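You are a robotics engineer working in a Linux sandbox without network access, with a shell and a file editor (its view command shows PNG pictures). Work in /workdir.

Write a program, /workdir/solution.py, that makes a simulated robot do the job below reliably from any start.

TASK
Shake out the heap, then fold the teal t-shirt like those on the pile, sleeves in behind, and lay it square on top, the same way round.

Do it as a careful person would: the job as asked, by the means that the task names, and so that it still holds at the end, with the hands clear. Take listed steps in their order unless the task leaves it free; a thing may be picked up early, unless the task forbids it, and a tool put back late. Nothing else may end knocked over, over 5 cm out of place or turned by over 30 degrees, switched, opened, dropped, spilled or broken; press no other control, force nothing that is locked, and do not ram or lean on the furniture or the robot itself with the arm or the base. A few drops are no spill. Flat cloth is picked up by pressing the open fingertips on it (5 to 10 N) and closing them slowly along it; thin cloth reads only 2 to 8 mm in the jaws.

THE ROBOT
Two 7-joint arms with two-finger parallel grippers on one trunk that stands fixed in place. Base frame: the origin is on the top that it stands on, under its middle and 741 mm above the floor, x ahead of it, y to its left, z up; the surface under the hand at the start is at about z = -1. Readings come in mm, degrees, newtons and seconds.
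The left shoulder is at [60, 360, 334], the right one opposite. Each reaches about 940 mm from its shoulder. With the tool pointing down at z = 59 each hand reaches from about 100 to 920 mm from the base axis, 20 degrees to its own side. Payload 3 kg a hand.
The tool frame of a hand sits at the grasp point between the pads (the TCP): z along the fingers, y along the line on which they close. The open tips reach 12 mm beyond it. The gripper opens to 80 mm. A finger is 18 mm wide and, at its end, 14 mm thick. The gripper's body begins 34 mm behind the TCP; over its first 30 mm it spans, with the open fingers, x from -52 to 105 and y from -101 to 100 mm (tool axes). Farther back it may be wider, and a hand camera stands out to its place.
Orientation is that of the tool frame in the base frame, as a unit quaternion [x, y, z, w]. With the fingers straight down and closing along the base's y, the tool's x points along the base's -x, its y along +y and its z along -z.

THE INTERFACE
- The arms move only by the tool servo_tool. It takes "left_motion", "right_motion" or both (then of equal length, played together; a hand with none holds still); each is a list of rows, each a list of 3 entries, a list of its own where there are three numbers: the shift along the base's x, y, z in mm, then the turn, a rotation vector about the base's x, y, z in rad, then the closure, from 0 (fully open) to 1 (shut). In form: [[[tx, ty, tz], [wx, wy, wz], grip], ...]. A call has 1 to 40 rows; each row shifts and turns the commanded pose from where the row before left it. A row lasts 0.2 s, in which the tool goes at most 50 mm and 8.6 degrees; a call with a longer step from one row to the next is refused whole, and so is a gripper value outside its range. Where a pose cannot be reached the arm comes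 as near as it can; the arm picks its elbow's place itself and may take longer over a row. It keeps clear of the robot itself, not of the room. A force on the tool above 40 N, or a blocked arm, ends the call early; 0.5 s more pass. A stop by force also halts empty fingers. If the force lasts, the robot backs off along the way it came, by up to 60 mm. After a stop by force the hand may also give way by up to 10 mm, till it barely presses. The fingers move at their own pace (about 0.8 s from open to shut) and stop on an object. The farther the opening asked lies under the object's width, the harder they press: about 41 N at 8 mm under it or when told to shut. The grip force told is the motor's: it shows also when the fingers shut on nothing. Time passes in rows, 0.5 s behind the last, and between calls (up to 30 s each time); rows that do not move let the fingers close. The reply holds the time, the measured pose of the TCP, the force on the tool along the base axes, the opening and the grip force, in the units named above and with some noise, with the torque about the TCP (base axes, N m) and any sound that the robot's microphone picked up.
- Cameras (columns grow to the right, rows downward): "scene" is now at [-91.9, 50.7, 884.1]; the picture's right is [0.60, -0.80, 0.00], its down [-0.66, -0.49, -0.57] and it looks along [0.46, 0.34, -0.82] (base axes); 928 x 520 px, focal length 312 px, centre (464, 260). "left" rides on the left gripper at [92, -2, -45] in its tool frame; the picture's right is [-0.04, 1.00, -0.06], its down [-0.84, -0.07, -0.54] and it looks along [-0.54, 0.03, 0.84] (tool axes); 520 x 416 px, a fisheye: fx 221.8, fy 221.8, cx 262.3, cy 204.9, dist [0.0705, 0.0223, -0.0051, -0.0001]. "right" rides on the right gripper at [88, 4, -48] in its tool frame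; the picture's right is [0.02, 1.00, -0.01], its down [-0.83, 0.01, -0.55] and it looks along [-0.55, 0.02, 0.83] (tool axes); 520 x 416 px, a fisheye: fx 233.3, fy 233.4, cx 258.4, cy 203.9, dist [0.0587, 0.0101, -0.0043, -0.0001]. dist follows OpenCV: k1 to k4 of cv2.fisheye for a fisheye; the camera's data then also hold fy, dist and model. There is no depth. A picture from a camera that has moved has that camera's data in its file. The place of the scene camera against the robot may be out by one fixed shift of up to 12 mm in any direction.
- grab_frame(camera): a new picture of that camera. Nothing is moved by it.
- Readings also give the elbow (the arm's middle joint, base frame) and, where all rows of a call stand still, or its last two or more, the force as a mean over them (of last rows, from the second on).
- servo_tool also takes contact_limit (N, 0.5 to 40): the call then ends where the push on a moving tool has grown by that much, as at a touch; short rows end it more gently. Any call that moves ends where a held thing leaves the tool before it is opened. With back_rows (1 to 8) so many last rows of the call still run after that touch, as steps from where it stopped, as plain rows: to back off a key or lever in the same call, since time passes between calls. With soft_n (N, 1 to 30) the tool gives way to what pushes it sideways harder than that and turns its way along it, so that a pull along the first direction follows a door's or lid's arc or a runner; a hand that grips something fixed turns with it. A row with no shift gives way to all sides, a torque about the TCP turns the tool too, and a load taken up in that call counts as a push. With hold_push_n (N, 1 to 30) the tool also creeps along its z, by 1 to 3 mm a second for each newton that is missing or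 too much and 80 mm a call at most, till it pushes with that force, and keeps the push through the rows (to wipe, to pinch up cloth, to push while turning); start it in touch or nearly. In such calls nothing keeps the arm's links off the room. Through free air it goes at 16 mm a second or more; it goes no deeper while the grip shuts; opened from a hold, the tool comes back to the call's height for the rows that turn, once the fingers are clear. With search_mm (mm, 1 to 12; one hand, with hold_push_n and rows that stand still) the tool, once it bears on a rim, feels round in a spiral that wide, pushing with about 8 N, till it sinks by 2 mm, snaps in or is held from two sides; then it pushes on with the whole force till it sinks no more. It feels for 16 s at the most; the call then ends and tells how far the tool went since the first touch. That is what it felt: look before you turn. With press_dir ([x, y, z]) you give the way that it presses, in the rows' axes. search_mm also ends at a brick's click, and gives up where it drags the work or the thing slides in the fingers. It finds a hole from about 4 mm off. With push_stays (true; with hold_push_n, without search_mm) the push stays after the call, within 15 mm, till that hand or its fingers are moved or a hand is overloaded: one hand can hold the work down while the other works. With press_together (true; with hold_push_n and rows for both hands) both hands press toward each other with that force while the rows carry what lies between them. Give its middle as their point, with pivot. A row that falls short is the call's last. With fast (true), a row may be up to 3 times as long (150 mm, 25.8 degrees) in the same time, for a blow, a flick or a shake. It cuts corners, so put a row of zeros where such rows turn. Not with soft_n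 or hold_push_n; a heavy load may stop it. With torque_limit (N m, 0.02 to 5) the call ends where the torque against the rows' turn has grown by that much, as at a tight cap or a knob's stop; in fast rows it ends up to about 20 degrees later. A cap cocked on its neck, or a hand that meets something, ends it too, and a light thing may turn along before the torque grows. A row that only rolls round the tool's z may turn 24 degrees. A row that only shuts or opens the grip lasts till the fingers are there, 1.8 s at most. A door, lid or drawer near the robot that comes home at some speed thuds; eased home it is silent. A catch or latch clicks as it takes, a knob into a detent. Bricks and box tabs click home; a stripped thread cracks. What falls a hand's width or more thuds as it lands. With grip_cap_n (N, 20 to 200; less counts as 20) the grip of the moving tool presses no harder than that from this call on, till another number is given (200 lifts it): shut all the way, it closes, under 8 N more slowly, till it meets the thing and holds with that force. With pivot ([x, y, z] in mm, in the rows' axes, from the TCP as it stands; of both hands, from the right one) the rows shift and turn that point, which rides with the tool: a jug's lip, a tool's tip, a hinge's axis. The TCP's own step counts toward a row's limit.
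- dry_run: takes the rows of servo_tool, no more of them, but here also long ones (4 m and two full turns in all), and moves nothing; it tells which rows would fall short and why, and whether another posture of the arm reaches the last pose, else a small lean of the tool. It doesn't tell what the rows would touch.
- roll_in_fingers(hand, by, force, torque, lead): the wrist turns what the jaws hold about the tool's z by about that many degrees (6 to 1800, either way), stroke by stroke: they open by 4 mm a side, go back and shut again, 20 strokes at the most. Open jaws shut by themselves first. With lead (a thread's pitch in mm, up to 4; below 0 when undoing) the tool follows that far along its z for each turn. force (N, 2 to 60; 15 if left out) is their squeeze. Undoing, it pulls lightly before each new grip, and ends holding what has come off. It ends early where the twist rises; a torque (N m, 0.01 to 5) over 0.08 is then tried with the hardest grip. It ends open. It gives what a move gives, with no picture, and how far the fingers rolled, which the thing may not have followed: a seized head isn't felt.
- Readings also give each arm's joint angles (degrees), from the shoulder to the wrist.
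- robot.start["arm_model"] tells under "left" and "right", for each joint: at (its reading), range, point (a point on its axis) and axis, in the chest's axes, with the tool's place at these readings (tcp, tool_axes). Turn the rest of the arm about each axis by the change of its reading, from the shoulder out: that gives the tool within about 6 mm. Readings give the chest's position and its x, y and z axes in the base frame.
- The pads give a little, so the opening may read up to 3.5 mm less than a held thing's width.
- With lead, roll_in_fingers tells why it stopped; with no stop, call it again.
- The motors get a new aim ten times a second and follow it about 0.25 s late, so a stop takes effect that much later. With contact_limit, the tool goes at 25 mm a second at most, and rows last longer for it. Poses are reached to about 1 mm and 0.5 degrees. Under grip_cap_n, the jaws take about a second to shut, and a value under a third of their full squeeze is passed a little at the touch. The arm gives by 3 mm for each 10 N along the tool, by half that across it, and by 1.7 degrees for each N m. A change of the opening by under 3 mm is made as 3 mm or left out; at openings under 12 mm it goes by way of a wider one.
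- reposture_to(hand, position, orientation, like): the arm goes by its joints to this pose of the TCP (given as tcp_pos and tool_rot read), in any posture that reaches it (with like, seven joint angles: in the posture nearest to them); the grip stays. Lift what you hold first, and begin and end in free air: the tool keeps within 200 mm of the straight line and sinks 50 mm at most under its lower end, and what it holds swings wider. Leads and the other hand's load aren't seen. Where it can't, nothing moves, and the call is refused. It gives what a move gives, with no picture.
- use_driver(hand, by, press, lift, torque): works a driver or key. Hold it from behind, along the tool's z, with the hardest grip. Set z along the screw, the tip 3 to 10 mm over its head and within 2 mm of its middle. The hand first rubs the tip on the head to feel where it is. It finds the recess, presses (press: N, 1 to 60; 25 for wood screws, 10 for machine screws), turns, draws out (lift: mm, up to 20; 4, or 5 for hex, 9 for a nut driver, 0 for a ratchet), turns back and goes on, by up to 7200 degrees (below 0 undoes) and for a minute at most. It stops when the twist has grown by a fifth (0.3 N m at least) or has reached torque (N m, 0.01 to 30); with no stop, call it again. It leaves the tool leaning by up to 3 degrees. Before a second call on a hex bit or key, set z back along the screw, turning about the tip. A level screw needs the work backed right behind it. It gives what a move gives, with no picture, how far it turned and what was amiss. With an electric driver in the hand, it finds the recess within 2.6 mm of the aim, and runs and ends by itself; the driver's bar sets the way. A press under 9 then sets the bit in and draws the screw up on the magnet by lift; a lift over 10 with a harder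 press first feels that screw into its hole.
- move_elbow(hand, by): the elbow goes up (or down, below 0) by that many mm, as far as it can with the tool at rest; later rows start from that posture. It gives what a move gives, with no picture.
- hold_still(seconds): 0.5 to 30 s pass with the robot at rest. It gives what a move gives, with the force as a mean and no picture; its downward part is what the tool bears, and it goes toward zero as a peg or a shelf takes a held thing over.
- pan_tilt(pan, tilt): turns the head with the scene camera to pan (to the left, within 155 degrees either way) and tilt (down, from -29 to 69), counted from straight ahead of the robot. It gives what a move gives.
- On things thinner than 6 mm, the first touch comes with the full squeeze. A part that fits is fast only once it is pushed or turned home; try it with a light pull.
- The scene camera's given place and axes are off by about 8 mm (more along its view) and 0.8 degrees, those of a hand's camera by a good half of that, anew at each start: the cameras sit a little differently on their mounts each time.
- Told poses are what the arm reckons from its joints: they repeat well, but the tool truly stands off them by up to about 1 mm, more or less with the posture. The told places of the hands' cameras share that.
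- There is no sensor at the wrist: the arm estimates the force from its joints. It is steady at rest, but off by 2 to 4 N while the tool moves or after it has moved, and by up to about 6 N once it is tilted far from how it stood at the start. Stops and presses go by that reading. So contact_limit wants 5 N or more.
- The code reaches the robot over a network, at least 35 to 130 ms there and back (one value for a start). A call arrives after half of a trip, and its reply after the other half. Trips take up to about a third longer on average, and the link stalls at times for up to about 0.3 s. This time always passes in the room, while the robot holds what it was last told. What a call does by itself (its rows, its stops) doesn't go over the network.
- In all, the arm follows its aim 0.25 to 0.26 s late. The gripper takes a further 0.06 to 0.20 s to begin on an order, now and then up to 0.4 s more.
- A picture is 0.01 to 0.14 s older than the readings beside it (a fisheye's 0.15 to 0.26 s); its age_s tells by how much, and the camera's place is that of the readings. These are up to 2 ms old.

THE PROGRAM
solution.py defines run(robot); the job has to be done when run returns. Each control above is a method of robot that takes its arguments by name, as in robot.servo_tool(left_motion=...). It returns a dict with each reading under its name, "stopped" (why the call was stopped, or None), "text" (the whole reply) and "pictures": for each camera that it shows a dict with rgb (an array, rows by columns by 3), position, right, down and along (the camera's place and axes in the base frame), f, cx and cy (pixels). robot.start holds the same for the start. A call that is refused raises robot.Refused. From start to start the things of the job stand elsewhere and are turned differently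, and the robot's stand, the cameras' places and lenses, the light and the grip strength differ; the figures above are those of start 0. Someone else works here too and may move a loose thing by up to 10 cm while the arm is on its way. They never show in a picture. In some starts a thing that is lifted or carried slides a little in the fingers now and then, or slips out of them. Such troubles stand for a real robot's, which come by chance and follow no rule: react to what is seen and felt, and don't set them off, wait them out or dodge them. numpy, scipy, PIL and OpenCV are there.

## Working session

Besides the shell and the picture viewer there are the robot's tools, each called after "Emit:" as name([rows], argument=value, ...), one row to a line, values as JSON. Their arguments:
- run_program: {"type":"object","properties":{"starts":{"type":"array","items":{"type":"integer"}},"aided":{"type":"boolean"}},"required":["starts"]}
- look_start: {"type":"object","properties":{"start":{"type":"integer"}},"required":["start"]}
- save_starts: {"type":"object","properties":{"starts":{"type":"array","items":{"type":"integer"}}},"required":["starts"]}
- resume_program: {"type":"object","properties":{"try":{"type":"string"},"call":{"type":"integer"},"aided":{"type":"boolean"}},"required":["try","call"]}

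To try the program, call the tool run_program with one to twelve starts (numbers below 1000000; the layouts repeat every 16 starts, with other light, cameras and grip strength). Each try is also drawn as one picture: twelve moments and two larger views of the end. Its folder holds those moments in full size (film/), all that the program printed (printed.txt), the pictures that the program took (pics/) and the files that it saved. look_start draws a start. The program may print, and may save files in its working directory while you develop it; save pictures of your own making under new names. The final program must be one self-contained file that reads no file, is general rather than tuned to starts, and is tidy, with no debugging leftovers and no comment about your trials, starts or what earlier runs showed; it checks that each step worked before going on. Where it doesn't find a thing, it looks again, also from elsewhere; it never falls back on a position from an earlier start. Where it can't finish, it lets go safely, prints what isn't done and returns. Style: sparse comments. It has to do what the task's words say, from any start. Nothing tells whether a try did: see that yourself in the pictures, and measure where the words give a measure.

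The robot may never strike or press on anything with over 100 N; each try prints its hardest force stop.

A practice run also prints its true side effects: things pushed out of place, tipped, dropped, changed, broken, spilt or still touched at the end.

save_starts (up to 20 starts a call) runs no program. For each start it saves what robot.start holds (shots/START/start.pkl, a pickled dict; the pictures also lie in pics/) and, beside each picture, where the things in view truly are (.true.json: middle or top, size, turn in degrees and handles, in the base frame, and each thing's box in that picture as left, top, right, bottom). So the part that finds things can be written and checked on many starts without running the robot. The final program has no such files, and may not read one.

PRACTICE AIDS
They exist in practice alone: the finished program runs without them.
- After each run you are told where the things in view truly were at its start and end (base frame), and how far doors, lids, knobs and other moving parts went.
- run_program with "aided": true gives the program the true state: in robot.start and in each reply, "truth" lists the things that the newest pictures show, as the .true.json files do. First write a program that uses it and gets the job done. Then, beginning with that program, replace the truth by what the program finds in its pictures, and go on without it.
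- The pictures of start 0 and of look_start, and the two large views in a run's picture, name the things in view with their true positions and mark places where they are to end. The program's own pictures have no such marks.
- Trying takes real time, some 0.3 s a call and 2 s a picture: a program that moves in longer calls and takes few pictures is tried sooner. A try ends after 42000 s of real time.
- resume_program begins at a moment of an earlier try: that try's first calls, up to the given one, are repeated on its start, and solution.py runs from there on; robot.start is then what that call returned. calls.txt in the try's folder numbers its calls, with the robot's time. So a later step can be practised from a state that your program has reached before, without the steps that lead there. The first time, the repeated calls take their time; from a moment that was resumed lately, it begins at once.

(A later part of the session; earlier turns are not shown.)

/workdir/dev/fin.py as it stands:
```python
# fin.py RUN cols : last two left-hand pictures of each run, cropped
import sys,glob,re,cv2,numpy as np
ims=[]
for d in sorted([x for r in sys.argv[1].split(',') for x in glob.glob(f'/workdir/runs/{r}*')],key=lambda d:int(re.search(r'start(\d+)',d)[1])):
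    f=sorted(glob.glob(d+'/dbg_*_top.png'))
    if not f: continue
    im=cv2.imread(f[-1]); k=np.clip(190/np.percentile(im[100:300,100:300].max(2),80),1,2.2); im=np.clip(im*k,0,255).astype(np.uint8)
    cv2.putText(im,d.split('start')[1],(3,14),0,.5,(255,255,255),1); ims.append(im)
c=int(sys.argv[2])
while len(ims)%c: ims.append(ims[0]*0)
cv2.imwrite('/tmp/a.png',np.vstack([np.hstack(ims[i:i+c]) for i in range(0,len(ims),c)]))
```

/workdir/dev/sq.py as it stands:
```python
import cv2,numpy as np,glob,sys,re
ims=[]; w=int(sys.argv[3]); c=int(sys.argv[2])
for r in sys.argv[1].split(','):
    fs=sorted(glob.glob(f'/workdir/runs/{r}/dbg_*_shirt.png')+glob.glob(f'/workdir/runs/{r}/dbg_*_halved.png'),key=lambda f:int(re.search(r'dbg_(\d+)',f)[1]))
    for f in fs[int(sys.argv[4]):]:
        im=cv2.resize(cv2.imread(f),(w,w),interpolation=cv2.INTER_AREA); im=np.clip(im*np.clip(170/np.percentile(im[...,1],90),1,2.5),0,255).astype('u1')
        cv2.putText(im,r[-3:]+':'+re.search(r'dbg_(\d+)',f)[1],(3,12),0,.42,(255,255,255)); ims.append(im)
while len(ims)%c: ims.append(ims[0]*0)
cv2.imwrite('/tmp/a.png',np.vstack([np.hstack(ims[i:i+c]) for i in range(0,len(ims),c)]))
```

Emit:
run_program(starts=[199,200,201,202,203,204,205,206,207,208,209,210], aided=true)

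```text
start 199: the program ran to its end; ended at 773 s after 367 calls; force stops 0; side effects: none; picture: runs/094_start199/film.png
truly, at the start (base frame, mm): teal t-shirt middle [375.0, 449.0, 28.0], its own corners (two of the hem, then the upper outer ends) [[299.0, 426.0, -2.0], [368.0, 451.0, -2.0], [446.0, 365.0, -3.0], [304.0, 511.0, -3.0]], the middle of its top edge [462.0, 447.0, 2.0], 21% lying open; hour marker middle [212.0, 636.0, 12.0], turned 96.0 degrees; hour marker middle [170.0, 632.0, 12.0], turned 96.0 degrees; quarter marker middle [208.0, 676.0, 12.0], turned 96.0 degrees; centre cap middle [300.0, 717.0, 15.0], turned 96.0 degrees; hour hand middle [252.0, 697.0, 13.0], turned -174.0 degrees; quarter marker middle [166.0, 671.0, 12.0], turned 96.0 degrees; hour marker middle [203.0, 716.0, 12.0], turned 96.0 degrees; clock parts board middle [277.0, 744.0, 5.0], turned -84.0 degrees; hour marker middle [162.0, 711.0, 12.0], turned 96.0 degrees; dial nut middle [293.0, 776.0, 14.0], turned 96.0 degrees; hour marker middle [199.0, 755.0, 12.0], turned 96.0 degrees; clock movement middle [364.0, 799.0, 28.0], turned -84.0 degrees; hour marker middle [157.0, 751.0, 12.0], turned 96.0 degrees
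truly, at the end (base frame, mm): teal t-shirt middle [-25.0, 680.0, 38.0], its own corners (two of the hem, then the upper outer ends) [[61.0, 762.0, 36.0], [41.0, 663.0, 38.0], [-4.0, 738.0, 25.0], [-8.0, 619.0, 37.0]], the middle of its top edge [82.0, 704.0, 36.0], 26% lying open; folded teal t-shirt middle [-9.0, 684.0, 19.0]; folded teal t-shirt middle [-5.0, 691.0, 4.0]; quarter marker middle [153.0, 791.0, 12.0], turned 96.0 degrees; hour marker middle [157.0, 751.0, 12.0], turned 96.0 degrees; hour marker middle [162.0, 711.0, 12.0], turned 96.0 degrees; hour marker middle [148.0, 830.0, 12.0], turned 96.0 degrees; quarter marker middle [166.0, 671.0, 12.0], turned 96.0 degrees; quarter marker middle [194.0, 795.0, 12.0], turned 96.0 degrees; hour marker middle [199.0, 755.0, 12.0], turned 96.0 degrees; hour marker middle [170.0, 632.0, 12.0], turned 96.0 degrees; hour marker middle [203.0, 716.0, 12.0], turned 96.0 degrees; hour marker middle [190.0, 835.0, 12.0], turned 96.0 degrees; quarter marker middle [208.0, 676.0, 12.0], turned 96.0 degrees; hour marker middle [212.0, 636.0, 12.0], turned 96.0 degrees; minute hand middle [239.0, 809.0, 13.0], turned -174.0 degrees
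Setback in shaking out and halving the shirt: the cloth slipped out of the fingers
Setback in shaking out and halving the shirt: the shirt has moved
The shirt lies folded on the pile.

start 200: the program ran to its end; ended at 1021 s after 467 calls; force stops 0; side effects: none; picture: runs/094_start200/film.png
truly, at the start (base frame, mm): teal t-shirt middle [411.0, 272.0, 23.0], its own corners (two of the hem, then the upper outer ends) [[337.0, 302.0, -7.0], [406.0, 278.0, -7.0], [413.0, 162.0, -7.0], [394.0, 365.0, -7.0]], the middle of its top edge [477.0, 216.0, -3.0], 21% lying open; centre cap middle [364.0, 552.0, 10.0], turned 81.0 degrees; dial nut middle [373.0, 611.0, 9.0], turned 81.0 degrees; hour hand middle [312.0, 545.0, 9.0], turned 171.0 degrees; clock movement middle [448.0, 614.0, 23.0], turned -99.0 degrees; hour marker middle [271.0, 576.0, 7.0], turned 81.0 degrees; clock parts board middle [349.0, 584.0, 0.0], turned -99.0 degrees; rubber washer middle [383.0, 670.0, 8.0], turned 81.0 degrees; quarter marker middle [264.0, 537.0, 7.0], turned 81.0 degrees; hour marker middle [277.0, 616.0, 7.0], turned 81.0 degrees; minute hand middle [330.0, 657.0, 9.0], turned 171.0 degrees; hour marker middle [258.0, 497.0, 7.0], turned 81.0 degrees; quarter marker middle [283.0, 655.0, 7.0], turned 81.0 degrees; hour marker middle [229.0, 583.0, 7.0], turned 81.0 degrees; quarter marker middle [223.0, 543.0, 7.0], turned 81.0 degrees; hour marker middle [235.0, 622.0, 7.0], turned 81.0 degrees
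truly, at the end (base frame, mm): teal t-shirt middle [48.0, 638.0, 33.0], its own corners (two of the hem, then the upper outer ends) [[142.0, 684.0, 31.0], [120.0, 621.0, 36.0], [53.0, 716.0, 23.0], [83.0, 584.0, 29.0]], the middle of its top edge [158.0, 624.0, 31.0], 25% lying open; folded teal t-shirt middle [57.0, 630.0, 15.0]; quarter marker middle [242.0, 662.0, 7.0], turned 81.0 degrees; hour marker middle [248.0, 702.0, 7.0], turned 81.0 degrees; hour marker middle [235.0, 622.0, 7.0], turned 81.0 degrees; hour marker middle [229.0, 583.0, 7.0], turned 81.0 degrees; yellow towel middle [285.0, -402.0, 16.0], its own corners [[194.0, -349.0, 13.0], [239.0, -458.0, -8.0], [385.0, -401.0, -8.0], [235.0, -327.0, -8.0]], 19% lying open; quarter marker middle [223.0, 543.0, 7.0], turned 81.0 degrees; quarter marker middle [283.0, 655.0, 7.0], turned 81.0 degrees; hour marker middle [289.0, 695.0, 7.0], turned 81.0 degrees; hour marker middle [277.0, 616.0, 7.0], turned 81.0 degrees; hour marker middle [271.0, 576.0, 7.0], turned 81.0 degrees; hour marker middle [217.0, 504.0, 7.0], turned 81.0 degrees; quarter marker middle [264.0, 537.0, 7.0], turned 81.0 degrees; minute hand middle [330.0, 657.0, 9.0], turned 171.0 degrees; hour marker middle [258.0, 497.0, 7.0], turned 81.0 degrees
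Setback in shaking out and halving the shirt: an arm fell short of its pose
Setback in shaking out and halving the shirt: the shirt did not come to lie flat
The shirt lies folded on the pile.

start 201: the program ran to its end; ended at 388 s after 188 calls; force stops 0; side effects: none; picture: runs/094_start201/film.png
truly, at the start (base frame, mm): teal t-shirt middle [447.0, 231.0, 32.0], its own corners (two of the hem, then the upper outer ends) [[370.0, 250.0, 1.0], [442.0, 237.0, 1.0], [465.0, 123.0, 1.0], [417.0, 321.0, 1.0]], the middle of its top edge [520.0, 185.0, 5.0], 20% lying open; dial nut middle [392.0, 553.0, 17.0], turned 82.0 degrees; rubber washer middle [401.0, 612.0, 16.0], turned 82.0 degrees; centre cap middle [383.0, 494.0, 19.0], turned 82.0 degrees; clock movement middle [466.0, 557.0, 32.0], turned -98.0 degrees; minute hand middle [348.0, 599.0, 17.0], turned 172.0 degrees; hour hand middle [332.0, 487.0, 17.0], turned 172.0 degrees; quarter marker middle [301.0, 597.0, 16.0], turned 82.0 degrees; hour marker middle [295.0, 557.0, 16.0], turned 82.0 degrees; clock parts board middle [368.0, 526.0, 9.0], turned -98.0 degrees; hour marker middle [307.0, 636.0, 16.0], turned 82.0 degrees; hour marker middle [290.0, 518.0, 16.0], turned 82.0 degrees; quarter marker middle [284.0, 478.0, 16.0], turned 82.0 degrees; quarter marker middle [260.0, 603.0, 16.0], turned 82.0 degrees; hour marker middle [254.0, 563.0, 16.0], turned 82.0 degrees; hour marker middle [266.0, 643.0, 16.0], turned 82.0 degrees
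truly, at the end (base frame, mm): teal t-shirt middle [56.0, 573.0, 43.0], its own corners (two of the hem, then the upper outer ends) [[153.0, 594.0, 40.0], [86.0, 527.0, 42.0], [73.0, 588.0, 34.0], [72.0, 522.0, 46.0]], the middle of its top edge [150.0, 532.0, 42.0], 22% lying open; folded teal t-shirt middle [74.0, 569.0, 24.0]; folded teal t-shirt middle [82.0, 573.0, 8.0]; quarter marker middle [260.0, 603.0, 16.0], turned 82.0 degrees; hour marker middle [254.0, 563.0, 16.0], turned 82.0 degrees; hour marker middle [266.0, 643.0, 16.0], turned 82.0 degrees; hour marker middle [248.0, 524.0, 16.0], turned 82.0 degrees; yellow towel middle [313.0, -460.0, 24.0], its own corners [[221.0, -408.0, 22.0], [268.0, -517.0, 1.0], [413.0, -459.0, 1.0], [262.0, -386.0, 1.0]], 19% lying open; quarter marker middle [242.0, 484.0, 16.0], turned 82.0 degrees; quarter marker middle [301.0, 597.0, 16.0], turned 82.0 degrees; hour marker middle [295.0, 557.0, 16.0], turned 82.0 degrees; hour marker middle [307.0, 636.0, 16.0], turned 82.0 degrees; hour marker middle [290.0, 518.0, 16.0], turned 82.0 degrees; hour marker middle [236.0, 445.0, 16.0], turned 82.0 degrees; quarter marker middle [284.0, 478.0, 16.0], turned 82.0 degrees; hour marker middle [278.0, 439.0, 16.0], turned 82.0 degrees
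The shirt lies folded on the pile.

start 202: the program crashed; ended at 1510 s after 712 calls; force stops 0; side effects: class tee is still touched; picture: runs/094_start202/film.png
truly, at the start (base frame, mm): teal t-shirt middle [331.0, 378.0, 22.0], its own corners (two of the hem, then the upper outer ends) [[256.0, 353.0, -9.0], [324.0, 380.0, -9.0], [404.0, 295.0, -9.0], [259.0, 438.0, -9.0]], the middle of its top edge [418.0, 378.0, -5.0], 21% lying open; centre cap middle [214.0, 629.0, 9.0], turned 99.0 degrees; clock movement middle [275.0, 714.0, 22.0], turned -81.0 degrees; dial nut middle [205.0, 688.0, 7.0], turned 99.0 degrees; hour hand middle [167.0, 607.0, 7.0], turned -171.0 degrees; hour marker middle [130.0, 545.0, 6.0], turned 99.0 degrees; clock parts board middle [190.0, 655.0, -1.0], turned -81.0 degrees; quarter marker middle [124.0, 585.0, 6.0], turned 99.0 degrees; rubber washer middle [196.0, 747.0, 6.0], turned 99.0 degrees; hour marker middle [118.0, 624.0, 6.0], turned 99.0 degrees; yellow towel middle [424.0, -305.0, 14.0], its own corners [[322.0, -281.0, 12.0], [398.0, -372.0, -9.0], [520.0, -274.0, -9.0], [354.0, -248.0, -9.0]], 19% lying open; hour marker middle [112.0, 664.0, 6.0], turned 99.0 degrees; minute hand middle [150.0, 719.0, 7.0], turned -171.0 degrees
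truly, at the end (base frame, mm): folded teal t-shirt middle [-93.0, 652.0, 13.0]; folded teal t-shirt middle [-88.0, 660.0, -3.0]; hour marker middle [58.0, 737.0, 6.0], turned 99.0 degrees; quarter marker middle [64.0, 697.0, 6.0], turned 99.0 degrees; hour marker middle [70.0, 658.0, 6.0], turned 99.0 degrees; yellow towel middle [424.0, -304.0, 15.0], its own corners [[322.0, -279.0, 14.0], [397.0, -372.0, -9.0], [520.0, -274.0, -9.0], [354.0, -247.0, -9.0]], 19% lying open; hour marker middle [100.0, 743.0, 6.0], turned 99.0 degrees; quarter marker middle [106.0, 703.0, 6.0], turned 99.0 degrees; hour marker middle [76.0, 618.0, 6.0], turned 99.0 degrees; hour marker middle [112.0, 664.0, 6.0], turned 99.0 degrees; quarter marker middle [82.0, 579.0, 6.0], turned 99.0 degrees; hour marker middle [118.0, 624.0, 6.0], turned 99.0 degrees; minute hand middle [150.0, 719.0, 7.0], turned -171.0 degrees; quarter marker middle [124.0, 585.0, 6.0], turned 99.0 degrees; hour marker middle [88.0, 539.0, 6.0], turned 99.0 degrees; clock parts board middle [190.0, 655.0, -1.0], turned -81.0 degrees
Setback in smoothing it: forced
Setback in shaking out and halving the shirt: the shirt did not come to lie flat
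Setback in shaking out and halving the shirt: an arm fell short of its pose
Traceback (most recent call last):
  File "solution.py", line 1124, in run
    steps[at][0]()
    ~~~~~~~~~~~~^^
  File "solution.py", line 1016, in stack
    self.lay_on_pile()
    ~~~~~~~~~~~~~~~~^^
  File "solution.py", line 1025, in lay_on_pile
    arms.go({"left": [self.hover("left", self.on_pile(0, 90, 260, 0), 0)]})
    ~~~~~~~^^^^^^^^^^^^^^^^^^^^^^^^^^^^^^^^^^^^^^^^^^^^^^^^^^^^^^^^^^^^^^^^
  File "solution.py", line 389, in go
    dbg.moved(self, ways, stopped); dbg.inject(self)  # DBG
                                    ~~~~~~~~~~^^^^^^
  File "/workdir/dev/dbg.py", line 48, in inject
    if time.time() - T0 > json.load(open("/workdir/dev/vars.json")).get("limit", 99999): raise RuntimeError("debug time limit")
                                                                                         ^^^^^^^^^^^^^^^^^^^^^^^^^^^^^^^^^^^^^^
RuntimeError: debug time limit

start 203: the program ran to its end; ended at 1333 s after 588 calls; force stops 0; side effects: none; picture: runs/094_start203/film.png
truly, at the start (base frame, mm): teal t-shirt middle [338.0, 477.0, 23.0], its own corners (two of the hem, then the upper outer ends) [[262.0, 454.0, -7.0], [330.0, 479.0, -7.0], [409.0, 393.0, -8.0], [267.0, 539.0, -8.0]], the middle of its top edge [424.0, 475.0, -4.0], 20% lying open; centre cap middle [184.0, 664.0, 10.0], turned 103.0 degrees; clock movement middle [238.0, 754.0, 23.0], turned -77.0 degrees; yellow towel middle [474.0, -248.0, 15.0], its own corners [[369.0, -233.0, 13.0], [453.0, -318.0, -8.0], [566.0, -209.0, -8.0], [399.0, -198.0, -8.0]], 19% lying open; dial nut middle [170.0, 722.0, 9.0], turned 103.0 degrees
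truly, at the end (base frame, mm): teal t-shirt middle [-142.0, 636.0, 33.0], its own corners (two of the hem, then the upper outer ends) [[-103.0, 681.0, 31.0], [-34.0, 592.0, 27.0], [-158.0, 680.0, 22.0], [-110.0, 593.0, 26.0]], the middle of its top edge [-46.0, 660.0, 35.0], 23% lying open; folded teal t-shirt middle [-119.0, 639.0, 14.0]; folded teal t-shirt middle [-115.0, 647.0, -1.0]; quarter marker middle [29.0, 720.0, 7.0], turned 103.0 degrees; hour marker middle [20.0, 758.0, 7.0], turned 103.0 degrees; hour marker middle [38.0, 681.0, 7.0], turned 103.0 degrees; hour marker middle [48.0, 642.0, 7.0], turned 103.0 degrees; quarter marker middle [57.0, 603.0, 7.0], turned 103.0 degrees; quarter marker middle [70.0, 729.0, 7.0], turned 103.0 degrees; hour marker middle [61.0, 768.0, 7.0], turned 103.0 degrees; hour marker middle [79.0, 690.0, 7.0], turned 103.0 degrees; hour marker middle [89.0, 651.0, 7.0], turned 103.0 degrees; hour marker middle [66.0, 564.0, 7.0], turned 103.0 degrees; quarter marker middle [98.0, 613.0, 7.0], turned 103.0 degrees; minute hand middle [113.0, 748.0, 8.0], turned -167.0 degrees; hour marker middle [107.0, 574.0, 7.0], turned 103.0 degrees
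Setback in shaking out and halving the shirt: the cloth slipped out of the fingers
Setback in shaking out and halving the shirt: the shirt did not come to lie flat
The shirt lies folded on the pile.

start 204: the program ran to its end; ended at 1055 s after 456 calls; force stops 0; side effects: none; picture: runs/094_start204/film.png
truly, at the start (base frame, mm): teal t-shirt middle [369.0, 353.0, 30.0], its own corners (two of the hem, then the upper outer ends) [[294.0, 326.0, 0.0], [361.0, 355.0, 0.0], [443.0, 272.0, -1.0], [295.0, 411.0, -1.0]], the middle of its top edge [455.0, 354.0, 3.0], 20% lying open; centre cap middle [293.0, 626.0, 17.0], turned 94.0 degrees; hour hand middle [244.0, 609.0, 15.0], turned -176.0 degrees; clock movement middle [361.0, 706.0, 30.0], turned -86.0 degrees; hour marker middle [202.0, 550.0, 14.0], turned 94.0 degrees; dial nut middle [289.0, 686.0, 16.0], turned 94.0 degrees; quarter marker middle [199.0, 590.0, 14.0], turned 94.0 degrees; clock parts board middle [271.0, 655.0, 7.0], turned -86.0 degrees; hour marker middle [197.0, 630.0, 14.0], turned 94.0 degrees; hour marker middle [160.0, 547.0, 14.0], turned 94.0 degrees; quarter marker middle [158.0, 587.0, 14.0], turned 94.0 degrees; hour marker middle [194.0, 669.0, 14.0], turned 94.0 degrees; rubber washer middle [285.0, 746.0, 14.0], turned 94.0 degrees; hour marker middle [155.0, 627.0, 14.0], turned 94.0 degrees; minute hand middle [236.0, 721.0, 15.0], turned -176.0 degrees
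truly, at the end (base frame, mm): teal t-shirt middle [-32.0, 669.0, 41.0], its own corners (two of the hem, then the upper outer ends) [[58.0, 681.0, 37.0], [45.0, 704.0, 35.0], [3.0, 714.0, 32.0], [3.0, 647.0, 36.0]], the middle of its top edge [74.0, 669.0, 42.0], 21% lying open; folded teal t-shirt middle [-14.0, 653.0, 22.0]; quarter marker middle [149.0, 706.0, 14.0], turned 94.0 degrees; hour marker middle [146.0, 746.0, 14.0], turned 94.0 degrees; hour marker middle [152.0, 667.0, 14.0], turned 94.0 degrees; hour marker middle [155.0, 627.0, 14.0], turned 94.0 degrees; quarter marker middle [191.0, 709.0, 14.0], turned 94.0 degrees; hour marker middle [188.0, 749.0, 14.0], turned 94.0 degrees; quarter marker middle [158.0, 587.0, 14.0], turned 94.0 degrees; hour marker middle [194.0, 669.0, 14.0], turned 94.0 degrees; hour marker middle [197.0, 630.0, 14.0], turned 94.0 degrees; yellow towel middle [430.0, -320.0, 23.0], its own corners [[329.0, -289.0, 20.0], [398.0, -386.0, -1.0], [527.0, -297.0, -1.0], [364.0, -259.0, -1.0]], 19% lying open; hour marker middle [160.0, 547.0, 14.0], turned 94.0 degrees; quarter marker middle [199.0, 590.0, 14.0], turned 94.0 degrees; minute hand middle [236.0, 721.0, 15.0], turned -176.0 degrees; hour marker middle [202.0, 550.0, 14.0], turned 94.0 degrees
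Setback in folding the second side: the second side did not fold over
Setback in shaking out and halving the shirt: an arm fell short of its pose
The shirt lies folded on the pile.

start 205: the program ran to its end; ended at 1111 s after 495 calls; force stops 0; side effects: none; picture: runs/094_start205/film.png
truly, at the start (base frame, mm): teal t-shirt middle [387.0, 326.0, 28.0], its own corners (two of the hem, then the upper outer ends) [[309.0, 343.0, -2.0], [381.0, 332.0, -2.0], [407.0, 218.0, -3.0], [355.0, 415.0, -3.0]], the middle of its top edge [461.0, 282.0, 1.0], 21% lying open; centre cap middle [366.0, 610.0, 15.0], turned 83.0 degrees; hour hand middle [314.0, 601.0, 13.0], turned 173.0 degrees; clock movement middle [447.0, 676.0, 28.0], turned -97.0 degrees; dial nut middle [373.0, 669.0, 14.0], turned 83.0 degrees; hour marker middle [262.0, 551.0, 12.0], turned 83.0 degrees; quarter marker middle [267.0, 591.0, 12.0], turned 83.0 degrees; clock parts board middle [349.0, 642.0, 5.0], turned -97.0 degrees; hour marker middle [272.0, 631.0, 12.0], turned 83.0 degrees; hour marker middle [221.0, 556.0, 12.0], turned 83.0 degrees; rubber washer middle [380.0, 729.0, 12.0], turned 83.0 degrees; quarter marker middle [225.0, 596.0, 12.0], turned 83.0 degrees; hour marker middle [276.0, 670.0, 12.0], turned 83.0 degrees; hour marker middle [230.0, 636.0, 12.0], turned 83.0 degrees; minute hand middle [327.0, 714.0, 13.0], turned 173.0 degrees; quarter marker middle [281.0, 710.0, 12.0], turned 83.0 degrees
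truly, at the end (base frame, mm): teal t-shirt middle [47.0, 647.0, 37.0], its own corners (two of the hem, then the upper outer ends) [[128.0, 654.0, 31.0], [136.0, 583.0, 29.0], [81.0, 701.0, 24.0], [97.0, 629.0, 31.0]], the middle of its top edge [151.0, 631.0, 38.0], 24% lying open; folded teal t-shirt middle [61.0, 629.0, 19.0]; hour marker middle [234.0, 675.0, 12.0], turned 83.0 degrees; hour marker middle [230.0, 636.0, 12.0], turned 83.0 degrees; quarter marker middle [239.0, 715.0, 12.0], turned 83.0 degrees; quarter marker middle [225.0, 596.0, 12.0], turned 83.0 degrees; hour marker middle [244.0, 755.0, 12.0], turned 83.0 degrees; hour marker middle [221.0, 556.0, 12.0], turned 83.0 degrees; hour marker middle [276.0, 670.0, 12.0], turned 83.0 degrees; hour marker middle [272.0, 631.0, 12.0], turned 83.0 degrees; quarter marker middle [281.0, 710.0, 12.0], turned 83.0 degrees; yellow towel middle [325.0, -346.0, 20.0], its own corners [[233.0, -295.0, 19.0], [282.0, -404.0, -3.0], [425.0, -341.0, -3.0], [272.0, -273.0, -3.0]], 19% lying open; quarter marker middle [267.0, 591.0, 12.0], turned 83.0 degrees; hour marker middle [285.0, 750.0, 12.0], turned 83.0 degrees; hour marker middle [262.0, 551.0, 12.0], turned 83.0 degrees; hour hand middle [314.0, 601.0, 13.0], turned 173.0 degrees
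Setback in laying it on the pile: the cloth slipped out of the fingers
Setback in laying it on the pile: the folded shirt is not in the fingers
Setback in shaking out and halving the shirt: the shirt did not come to lie flat
The shirt lies folded on the pile.

start 206: the program ran to its end; ended at 945 s after 444 calls; force stops 0; side effects: none; picture: runs/094_start206/film.png
truly, at the start (base frame, mm): teal t-shirt middle [291.0, 431.0, 22.0], its own corners (two of the hem, then the upper outer ends) [[213.0, 418.0, -8.0], [284.0, 434.0, -8.0], [351.0, 339.0, -9.0], [227.0, 501.0, -9.0]], the middle of its top edge [376.0, 418.0, -5.0], 20% lying open; centre cap middle [237.0, 626.0, 9.0], turned 98.0 degrees; hour marker middle [151.0, 544.0, 6.0], turned 98.0 degrees; hour hand middle [189.0, 606.0, 7.0], turned -172.0 degrees; quarter marker middle [146.0, 584.0, 6.0], turned 98.0 degrees; hour marker middle [109.0, 539.0, 6.0], turned 98.0 degrees; dial nut middle [229.0, 686.0, 8.0], turned 98.0 degrees; hour marker middle [140.0, 624.0, 6.0], turned 98.0 degrees; clock parts board middle [213.0, 654.0, -1.0], turned -82.0 degrees; clock movement middle [299.0, 711.0, 22.0], turned -82.0 degrees; quarter marker middle [104.0, 578.0, 6.0], turned 98.0 degrees; hour marker middle [99.0, 618.0, 6.0], turned 98.0 degrees; hour marker middle [135.0, 663.0, 6.0], turned 98.0 degrees
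truly, at the end (base frame, mm): teal t-shirt middle [-84.0, 570.0, 32.0], its own corners (two of the hem, then the upper outer ends) [[4.0, 636.0, 30.0], [-62.0, 570.0, 28.0], [-78.0, 635.0, 25.0], [-69.0, 530.0, 26.0]], the middle of its top edge [24.0, 588.0, 33.0], 22% lying open; folded teal t-shirt middle [-61.0, 563.0, 13.0]; folded teal t-shirt middle [-55.0, 572.0, -2.0]; hour marker middle [95.0, 648.0, 6.0], turned 98.0 degrees; hour marker middle [101.0, 608.0, 6.0], turned 98.0 degrees; quarter marker middle [90.0, 687.0, 6.0], turned 97.0 degrees; quarter marker middle [106.0, 569.0, 6.0], turned 98.0 degrees; hour marker middle [85.0, 727.0, 6.0], turned 97.0 degrees; hour marker middle [111.0, 529.0, 6.0], turned 97.0 degrees; hour marker middle [137.0, 653.0, 6.0], turned 98.0 degrees; hour marker middle [142.0, 614.0, 6.0], turned 98.0 degrees; quarter marker middle [132.0, 693.0, 6.0], turned 97.0 degrees; quarter marker middle [148.0, 574.0, 6.0], turned 98.0 degrees; hour marker middle [126.0, 732.0, 6.0], turned 97.0 degrees; yellow towel middle [433.0, -310.0, 13.0], its own corners [[330.0, -287.0, 9.0], [406.0, -377.0, -9.0], [529.0, -281.0, -9.0], [364.0, -252.0, -9.0]], 19% lying open; hour marker middle [153.0, 534.0, 6.0], turned 97.0 degrees
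Setback in laying it on the pile: the cloth slipped out of the fingers
Setback in laying it on the pile: the folded shirt is not in the fingers
Setback in shaking out and halving the shirt: an arm fell short of its pose
The shirt lies folded on the pile.

start 207: the program ran to its end; ended at 907 s after 426 calls; force stops 0; side effects: none; picture: runs/094_start207/film.png
truly, at the start (base frame, mm): teal t-shirt middle [418.0, 235.0, 30.0], its own corners (two of the hem, then the upper outer ends) [[339.0, 243.0, -1.0], [412.0, 239.0, -1.0], [451.0, 129.0, -1.0], [376.0, 319.0, -1.0]], the middle of its top edge [497.0, 199.0, 3.0], 21% lying open; clock movement middle [446.0, 514.0, 30.0], turned -98.0 degrees; dial nut middle [371.0, 509.0, 15.0], turned 82.0 degrees; rubber washer middle [380.0, 569.0, 14.0], turned 82.0 degrees; centre cap middle [363.0, 450.0, 17.0], turned 82.0 degrees; minute hand middle [327.0, 554.0, 15.0], turned 172.0 degrees; hour hand middle [312.0, 442.0, 15.0], turned 172.0 degrees; clock parts board middle [347.0, 482.0, 7.0], turned -98.0 degrees; quarter marker middle [280.0, 552.0, 14.0], turned 82.0 degrees; hour marker middle [275.0, 512.0, 14.0], turned 82.0 degrees; hour marker middle [269.0, 473.0, 14.0], turned 82.0 degrees; hour marker middle [286.0, 592.0, 14.0], turned 82.0 degrees; quarter marker middle [264.0, 433.0, 14.0], turned 82.0 degrees; clock leaflet middle [644.0, 692.0, 131.0], turned -99.0 degrees; quarter marker middle [239.0, 558.0, 14.0], turned 82.0 degrees; hour marker middle [233.0, 518.0, 14.0], turned 82.0 degrees
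truly, at the end (base frame, mm): teal t-shirt middle [47.0, 587.0, 42.0], its own corners (two of the hem, then the upper outer ends) [[119.0, 547.0, 38.0], [104.0, 622.0, 35.0], [83.0, 639.0, 27.0], [56.0, 587.0, 45.0]], the middle of its top edge [149.0, 574.0, 35.0], 20% lying open; folded teal t-shirt middle [60.0, 569.0, 22.0]; folded teal t-shirt middle [67.0, 575.0, 6.0]; hour marker middle [244.0, 597.0, 14.0], turned 82.0 degrees; quarter marker middle [239.0, 558.0, 14.0], turned 82.0 degrees; hour marker middle [233.0, 518.0, 14.0], turned 82.0 degrees; yellow towel middle [280.0, -487.0, 22.0], its own corners [[189.0, -433.0, 20.0], [234.0, -543.0, -1.0], [380.0, -487.0, -1.0], [230.0, -412.0, -1.0]], 19% lying open; hour marker middle [228.0, 478.0, 14.0], turned 82.0 degrees; hour marker middle [286.0, 592.0, 14.0], turned 82.0 degrees; quarter marker middle [280.0, 552.0, 14.0], turned 82.0 degrees; hour marker middle [275.0, 512.0, 14.0], turned 82.0 degrees; quarter marker middle [222.0, 439.0, 14.0], turned 82.0 degrees; hour marker middle [269.0, 473.0, 14.0], turned 82.0 degrees; hour marker middle [217.0, 399.0, 14.0], turned 82.0 degrees; minute hand middle [327.0, 554.0, 15.0], turned 172.0 degrees; quarter marker middle [264.0, 433.0, 14.0], turned 82.0 degrees
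Setback in shaking out and halving the shirt: the cloth slipped out of the fingers
Setback in shaking out and halving the shirt: the shirt did not come to lie flat
The shirt lies folded on the pile.

start 208: the program ran to its end; ended at 949 s after 423 calls; force stops 0; side effects: none; picture: runs/094_start208/film.png
truly, at the start (base frame, mm): teal t-shirt middle [365.0, 460.0, 31.0], its own corners (two of the hem, then the upper outer ends) [[289.0, 437.0, 0.0], [357.0, 462.0, 0.0], [436.0, 376.0, 0.0], [294.0, 522.0, 0.0]], the middle of its top edge [451.0, 458.0, 4.0], 21% lying open; centre cap middle [239.0, 645.0, 18.0], turned 101.0 degrees; hour marker middle [158.0, 558.0, 15.0], turned 101.0 degrees; hour hand middle [192.0, 622.0, 16.0], turned -169.0 degrees; quarter marker middle [150.0, 598.0, 15.0], turned 101.0 degrees; hour marker middle [117.0, 550.0, 15.0], turned 101.0 degrees; dial nut middle [227.0, 704.0, 16.0], turned 101.0 degrees; clock movement middle [296.0, 733.0, 31.0], turned -79.0 degrees; clock parts board middle [214.0, 671.0, 8.0], turned -79.0 degrees; hour marker middle [143.0, 637.0, 15.0], turned 101.0 degrees; quarter marker middle [109.0, 590.0, 15.0], turned 101.0 degrees; hour marker middle [135.0, 676.0, 15.0], turned 101.0 degrees; hour marker middle [101.0, 629.0, 15.0], turned 101.0 degrees; rubber washer middle [216.0, 763.0, 15.0], turned 101.0 degrees; minute hand middle [171.0, 733.0, 16.0], turned -169.0 degrees; quarter marker middle [128.0, 715.0, 15.0], turned 101.0 degrees
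truly, at the end (base frame, mm): teal t-shirt middle [-89.0, 632.0, 40.0], its own corners (two of the hem, then the upper outer ends) [[-42.0, 718.0, 37.0], [7.0, 637.0, 33.0], [-107.0, 686.0, 27.0], [-33.0, 591.0, 37.0]], the middle of its top edge [20.0, 665.0, 39.0], 26% lying open; folded teal t-shirt middle [-76.0, 629.0, 21.0]; quarter marker middle [86.0, 708.0, 15.0], turned 101.0 degrees; hour marker middle [79.0, 747.0, 15.0], turned 101.0 degrees; hour marker middle [94.0, 668.0, 15.0], turned 101.0 degrees; hour marker middle [101.0, 629.0, 15.0], turned 101.0 degrees; quarter marker middle [109.0, 590.0, 15.0], turned 101.0 degrees; quarter marker middle [128.0, 715.0, 15.0], turned 101.0 degrees; hour marker middle [120.0, 755.0, 15.0], turned 101.0 degrees; hour marker middle [135.0, 676.0, 15.0], turned 101.0 degrees; hour marker middle [143.0, 637.0, 15.0], turned 101.0 degrees; hour marker middle [117.0, 550.0, 15.0], turned 101.0 degrees; quarter marker middle [150.0, 598.0, 15.0], turned 101.0 degrees; minute hand middle [171.0, 733.0, 16.0], turned -169.0 degrees; hour marker middle [158.0, 558.0, 15.0], turned 101.0 degrees; yellow towel middle [488.0, -279.0, 21.0], its own corners [[384.0, -262.0, 18.0], [464.0, -347.0, 0.0], [582.0, -244.0, 0.0], [415.0, -225.0, 0.0]], 19% lying open
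Setback in smoothing it: forced
Setback in shaking out and halving the shirt: the shirt has moved
The shirt lies folded on the pile.

start 209: the program ran to its end; ended at 388 s after 182 calls; force stops 0; side effects: none; picture: runs/094_start209/film.png
truly, at the start (base frame, mm): teal t-shirt middle [388.0, 414.0, 27.0], its own corners (two of the hem, then the upper outer ends) [[314.0, 386.0, -4.0], [380.0, 416.0, -4.0], [465.0, 336.0, -4.0], [312.0, 471.0, -4.0]], the middle of its top edge [474.0, 419.0, 0.0], 21% lying open; hour marker middle [184.0, 540.0, 10.0], turned 96.0 degrees; centre cap middle [272.0, 620.0, 14.0], turned 96.0 degrees; quarter marker middle [180.0, 580.0, 10.0], turned 96.0 degrees; hour marker middle [143.0, 535.0, 10.0], turned 96.0 degrees; hour hand middle [224.0, 600.0, 12.0], turned -174.0 degrees; quarter marker middle [138.0, 575.0, 10.0], turned 96.0 degrees; hour marker middle [176.0, 619.0, 10.0], turned 96.0 degrees; clock parts board middle [249.0, 648.0, 3.0], turned -84.0 degrees; dial nut middle [265.0, 680.0, 12.0], turned 96.0 degrees; hour marker middle [134.0, 615.0, 10.0], turned 96.0 degrees; hour marker middle [171.0, 659.0, 10.0], turned 96.0 degrees; clock movement middle [336.0, 703.0, 26.0], turned -84.0 degrees
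truly, at the end (base frame, mm): teal t-shirt middle [-43.0, 562.0, 35.0], its own corners (two of the hem, then the upper outer ends) [[41.0, 647.0, 35.0], [44.0, 555.0, 38.0], [-44.0, 624.0, 23.0], [-26.0, 514.0, 31.0]], the middle of its top edge [58.0, 598.0, 34.0], 25% lying open; folded teal t-shirt middle [-34.0, 568.0, 17.0]; folded teal t-shirt middle [-29.0, 575.0, 2.0]; hour marker middle [129.0, 655.0, 10.0], turned 96.0 degrees; hour marker middle [134.0, 615.0, 10.0], turned 96.0 degrees; quarter marker middle [125.0, 694.0, 10.0], turned 96.0 degrees; quarter marker middle [138.0, 575.0, 10.0], turned 96.0 degrees; hour marker middle [121.0, 734.0, 10.0], turned 96.0 degrees; hour marker middle [143.0, 535.0, 10.0], turned 96.0 degrees; hour marker middle [171.0, 659.0, 10.0], turned 96.0 degrees; hour marker middle [176.0, 619.0, 10.0], turned 96.0 degrees; quarter marker middle [167.0, 699.0, 10.0], turned 96.0 degrees; quarter marker middle [180.0, 580.0, 10.0], turned 96.0 degrees; hour marker middle [162.0, 739.0, 10.0], turned 96.0 degrees; yellow towel middle [447.0, -320.0, 19.0], its own corners [[346.0, -292.0, 16.0], [418.0, -387.0, -4.0], [544.0, -293.0, -4.0], [379.0, -261.0, -4.0]], 19% lying open; hour marker middle [184.0, 540.0, 10.0], turned 96.0 degrees
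The shirt lies folded on the pile.

start 210: the program ran to its end; ended at 1344 s after 603 calls; force stops 0; side effects: none; picture: runs/094_start210/film.png
truly, at the start (base frame, mm): teal t-shirt middle [291.0, 349.0, 30.0], its own corners (two of the hem, then the upper outer ends) [[216.0, 376.0, 0.0], [286.0, 356.0, 0.0], [298.0, 239.0, -1.0], [271.0, 442.0, -1.0]], the middle of its top edge [359.0, 296.0, 3.0], 21% lying open; centre cap middle [288.0, 632.0, 17.0], turned 90.0 degrees; clock movement middle [361.0, 707.0, 30.0], turned -90.0 degrees; hour hand middle [238.0, 618.0, 15.0], turned 180.0 degrees; dial nut middle [288.0, 692.0, 16.0], turned 90.0 degrees; hour marker middle [191.0, 562.0, 14.0], turned 90.0 degrees; quarter marker middle [192.0, 602.0, 14.0], turned 90.0 degrees; clock parts board middle [268.0, 662.0, 7.0], turned -90.0 degrees; hour marker middle [192.0, 642.0, 14.0], turned 90.0 degrees
truly, at the end (base frame, mm): teal t-shirt middle [-13.0, 645.0, 41.0], its own corners (two of the hem, then the upper outer ends) [[55.0, 609.0, 41.0], [32.0, 642.0, 39.0], [3.0, 663.0, 28.0], [68.0, 662.0, 32.0]], the middle of its top edge [83.0, 627.0, 35.0], 23% lying open; folded teal t-shirt middle [-17.0, 632.0, 22.0]; hour marker middle [150.0, 683.0, 14.0], turned 90.0 degrees; quarter marker middle [150.0, 723.0, 14.0], turned 90.0 degrees; hour marker middle [150.0, 643.0, 14.0], turned 90.0 degrees; hour marker middle [150.0, 763.0, 14.0], turned 90.0 degrees; quarter marker middle [150.0, 603.0, 14.0], turned 90.0 degrees; hour marker middle [149.0, 563.0, 14.0], turned 90.0 degrees; hour marker middle [192.0, 682.0, 14.0], turned 90.0 degrees; quarter marker middle [192.0, 722.0, 14.0], turned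 90.0 degrees; hour marker middle [192.0, 642.0, 14.0], turned 90.0 degrees; yellow towel middle [355.0, -322.0, 24.0], its own corners [[257.0, -281.0, 24.0], [317.0, -385.0, -1.0], [453.0, -306.0, -1.0], [295.0, -256.0, 0.0]], 20% lying open; hour marker middle [192.0, 762.0, 14.0], turned 90.0 degrees; quarter marker middle [192.0, 602.0, 14.0], turned 90.0 degrees; hour marker middle [191.0, 562.0, 14.0], turned 90.0 degrees; minute hand middle [238.0, 731.0, 15.0], turned 180.0 degrees
Setback in folding the second side: the cloth slipped out of the fingers
Setback in folding the second side: the first side did not fold over
Setback in shaking out and halving the shirt: the shirt did not come to lie flat
The shirt lies folded on the pile.
```

```bash
cd /workdir; for s in $(seq 199 210); do echo -n "== $s "; grep -E '^(collar|pink|taut|corners|SETBACK|INJECT)' runs/094_start$s/log.txt | sed -E 's/array//g; s/ +/ /g; s/([0-9])\.[0-9]+/\1/g; s/Traceback.*//; s/[][(),]//g' | awk '/^taut/{t=$2; next} {if(t){printf "t%s ", t; t=""}; if($1=="corners") printf ""; else printf "%s | ", substr($0,1,50)}'; echo; done; python3 dev/st.py 094 all; python3 dev/fin.py 094 4; cp /tmp/a.png /tmp/b.png; python3 dev/sq.py 094_start199,094_start200,094_start203,094_start205,094_start207 11 165 1
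```

```text
== 199 INJECT 'draw_taut<shake_out' 1 'left' | SETBACK the cloth slipped out of the fingers  | t219 collar True  189 221 | SETBACK the shirt has moved  | t259 t216 collar False  191 239 | t137 t198 collar False 204 -18 188 205 | t136 t237 collar False 2e+02 1e-01 205  -36 249 216 | 
== 200 t210 collar False 220 14 219 -9 234 243 | t181 SETBACK an arm fell short of its pose  | t173 t172 t177 t147 t233 t221 collar True 234 7 232 -27 243 233 | t177 t120 t210 SETBACK the shirt did not come to lie flat  | t227 collar False 229 23 226 -26 248 224 | 
== 201 t206 collar False 204 -15 215 -34  253 225 | t149 t214 collar False 202 22 212 -5 235 205 | 
== 202 t211 collar False 199 7 200 -0 233 242 | SETBACK forced  | t196 t222 t125 t130 t141 t134 t123 t137 t123 SETBACK the shirt did not come to lie flat  | t114 t133 t181 collar False  182 236 | t142 t192 collar False 195 11 197 -24 177 239 | t141 t201 SETBACK an arm fell short of its pose  | t138 t215 collar False 192  -1 194 -27 213 222 | 
== 203 t205 INJECT 'draw<lay_out' 2 'left' | SETBACK the cloth slipped out of the fingers  | t213 t157 t214 t196 collar True 194 -22 194 -31  220 217 | t226 t139 t139 t251 t243 SETBACK the shirt did not come to lie flat  | t181 t144 t188 collar True 177 -3 176 -8  191 232 | t235 t144 t221 t231 collar False 199  27 197 24 217 249 | 
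== 204 t206 INJECT 'draw<lay_out' 3 'right' | collar False 201 9 202 -1 223 245 | SETBACK the second side did not fold over  | SETBACK an arm fell short of its pose  | t144 t160 t162 t148 t196 collar False  226 236 | t145 t191 collar False 203 21 204 -15 200 192 | t145 t194 collar False 201 7 202 -15  201 201 | 
== 205 t211 collar False 212 -1 209 -24 241 234 | INJECT 'stack<run' 1 'left' | SETBACK the cloth slipped out of the fingers  | SETBACK the folded shirt is not in the fingers  | t138 t173 t171 t156 t160 t193 t136 t130 t133 t220 SETBACK the shirt did not come to lie flat  | collar False  206 220 | t142 t223 collar False 208  9 204 -26 206 236 | 
== 206 t187 collar False 196 17 202 4 214 250 | INJECT 'lay_on_pile<stack' 2 'left' | SETBACK the cloth slipped out of the fingers  | SETBACK the folded shirt is not in the fingers  | t131 t138 t180 t207 collar False 185 15 192 3 228 203 | t137 t215 SETBACK an arm fell short of its pose  | collar False 207 39 215 29  211 223 | t137 t209 collar False 188  13 195 -11 230 200 | 
== 207 INJECT 'rise<shake_out' 1 'right' | SETBACK the cloth slipped out of the fingers  | t232 t155 t148 collar True 210 20 220 23 212 200 | t218 t212 collar False  219 217 | t138 t164 collar False  180 174 | t137 t162 SETBACK the shirt did not come to lie flat  | collar False  184 168 | t139 t177 collar False 189 -3 196 -31 193 187 | 
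== 208 t197 collar False 204 4 189  -21 235 214 | SETBACK forced  | t136 t195 t214 t223 collar True 200 16 186 -16 238 229 | SETBACK the shirt has moved  | t256 t230 collar False 200 33 188 5 228 240 | 
== 209 t201 collar False 188  -4 184 -26 237 226 | t138 t227 collar False 198 7 195 -17 240 233 | 
== 210 t203 collar False 199 4  187  -7 226 229 | INJECT 'lay_over<fold_second_side' 1 'left' | SETBACK the cloth slipped out of the fingers  | SETBACK the first side did not fold over  | t138 t159 t164 t167 t166 t165 t205 t137 t172 collar False  190 185 | t128 SETBACK the shirt did not come to lie flat  | t177 t137 t187 collar False  214 190 | t140 t178 collar False  195 173 | t141 t185 collar False 182 12 171 -6 184 200 | 
start    c1    pk first  wmean  wmax outer inner  fold neckx necky  nrel  turn thick shown
  199    76   166   -35   165   172    78   -94  -114    89    -7     4    -2    40    98
  200    78   146   -40   154   161    85   -76  -105   104    -8   -10     2    26    97
  201    83   144   -47   135   145    76   -69  -114    87   -12   -16     3    28    99
  202    79   156   -52   140   154    77   -77  -103    95    -6    -1    -3    17    99
  203    73   158   -38   144   161    87   -74  -120    76     0    -9     5    36    91
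  204    75   135   -23   134   147    86   -61  -108    89    -4   -11    -3    27    96
  205    82   152   -45   161   168    93   -75  -115    89     8    -0    -2    26    97
  206    72   140  -211   124   176    83   -93  -119    93     9     3    14    30    98
  207    72   135   -39   113   137    82   -55  -108    92    12    -2     0    33    98
  208    69   161    -7   158   168    87   -81  -112   103   -14   -19     1    25    97
  209    67   158   -11   158   176    81   -95  -113    97     5    12     5    27    98
  210    64   151   -10   142   165    80   -85   -84    99    -2    -9     6    40    93
  204    74   150   -46   144   161    83   -78  -110    93    -2    -5     2    29    97
    3     6    10    52    15    12     5    12     9     7     8     9     5     6     2
  199    64   135  -211   113   137    76   -95  -120    76   -14   -19    -3    17    91
  210    83   166    -7   165   176    93   -55   -84   104    12    12    14    40    99
```

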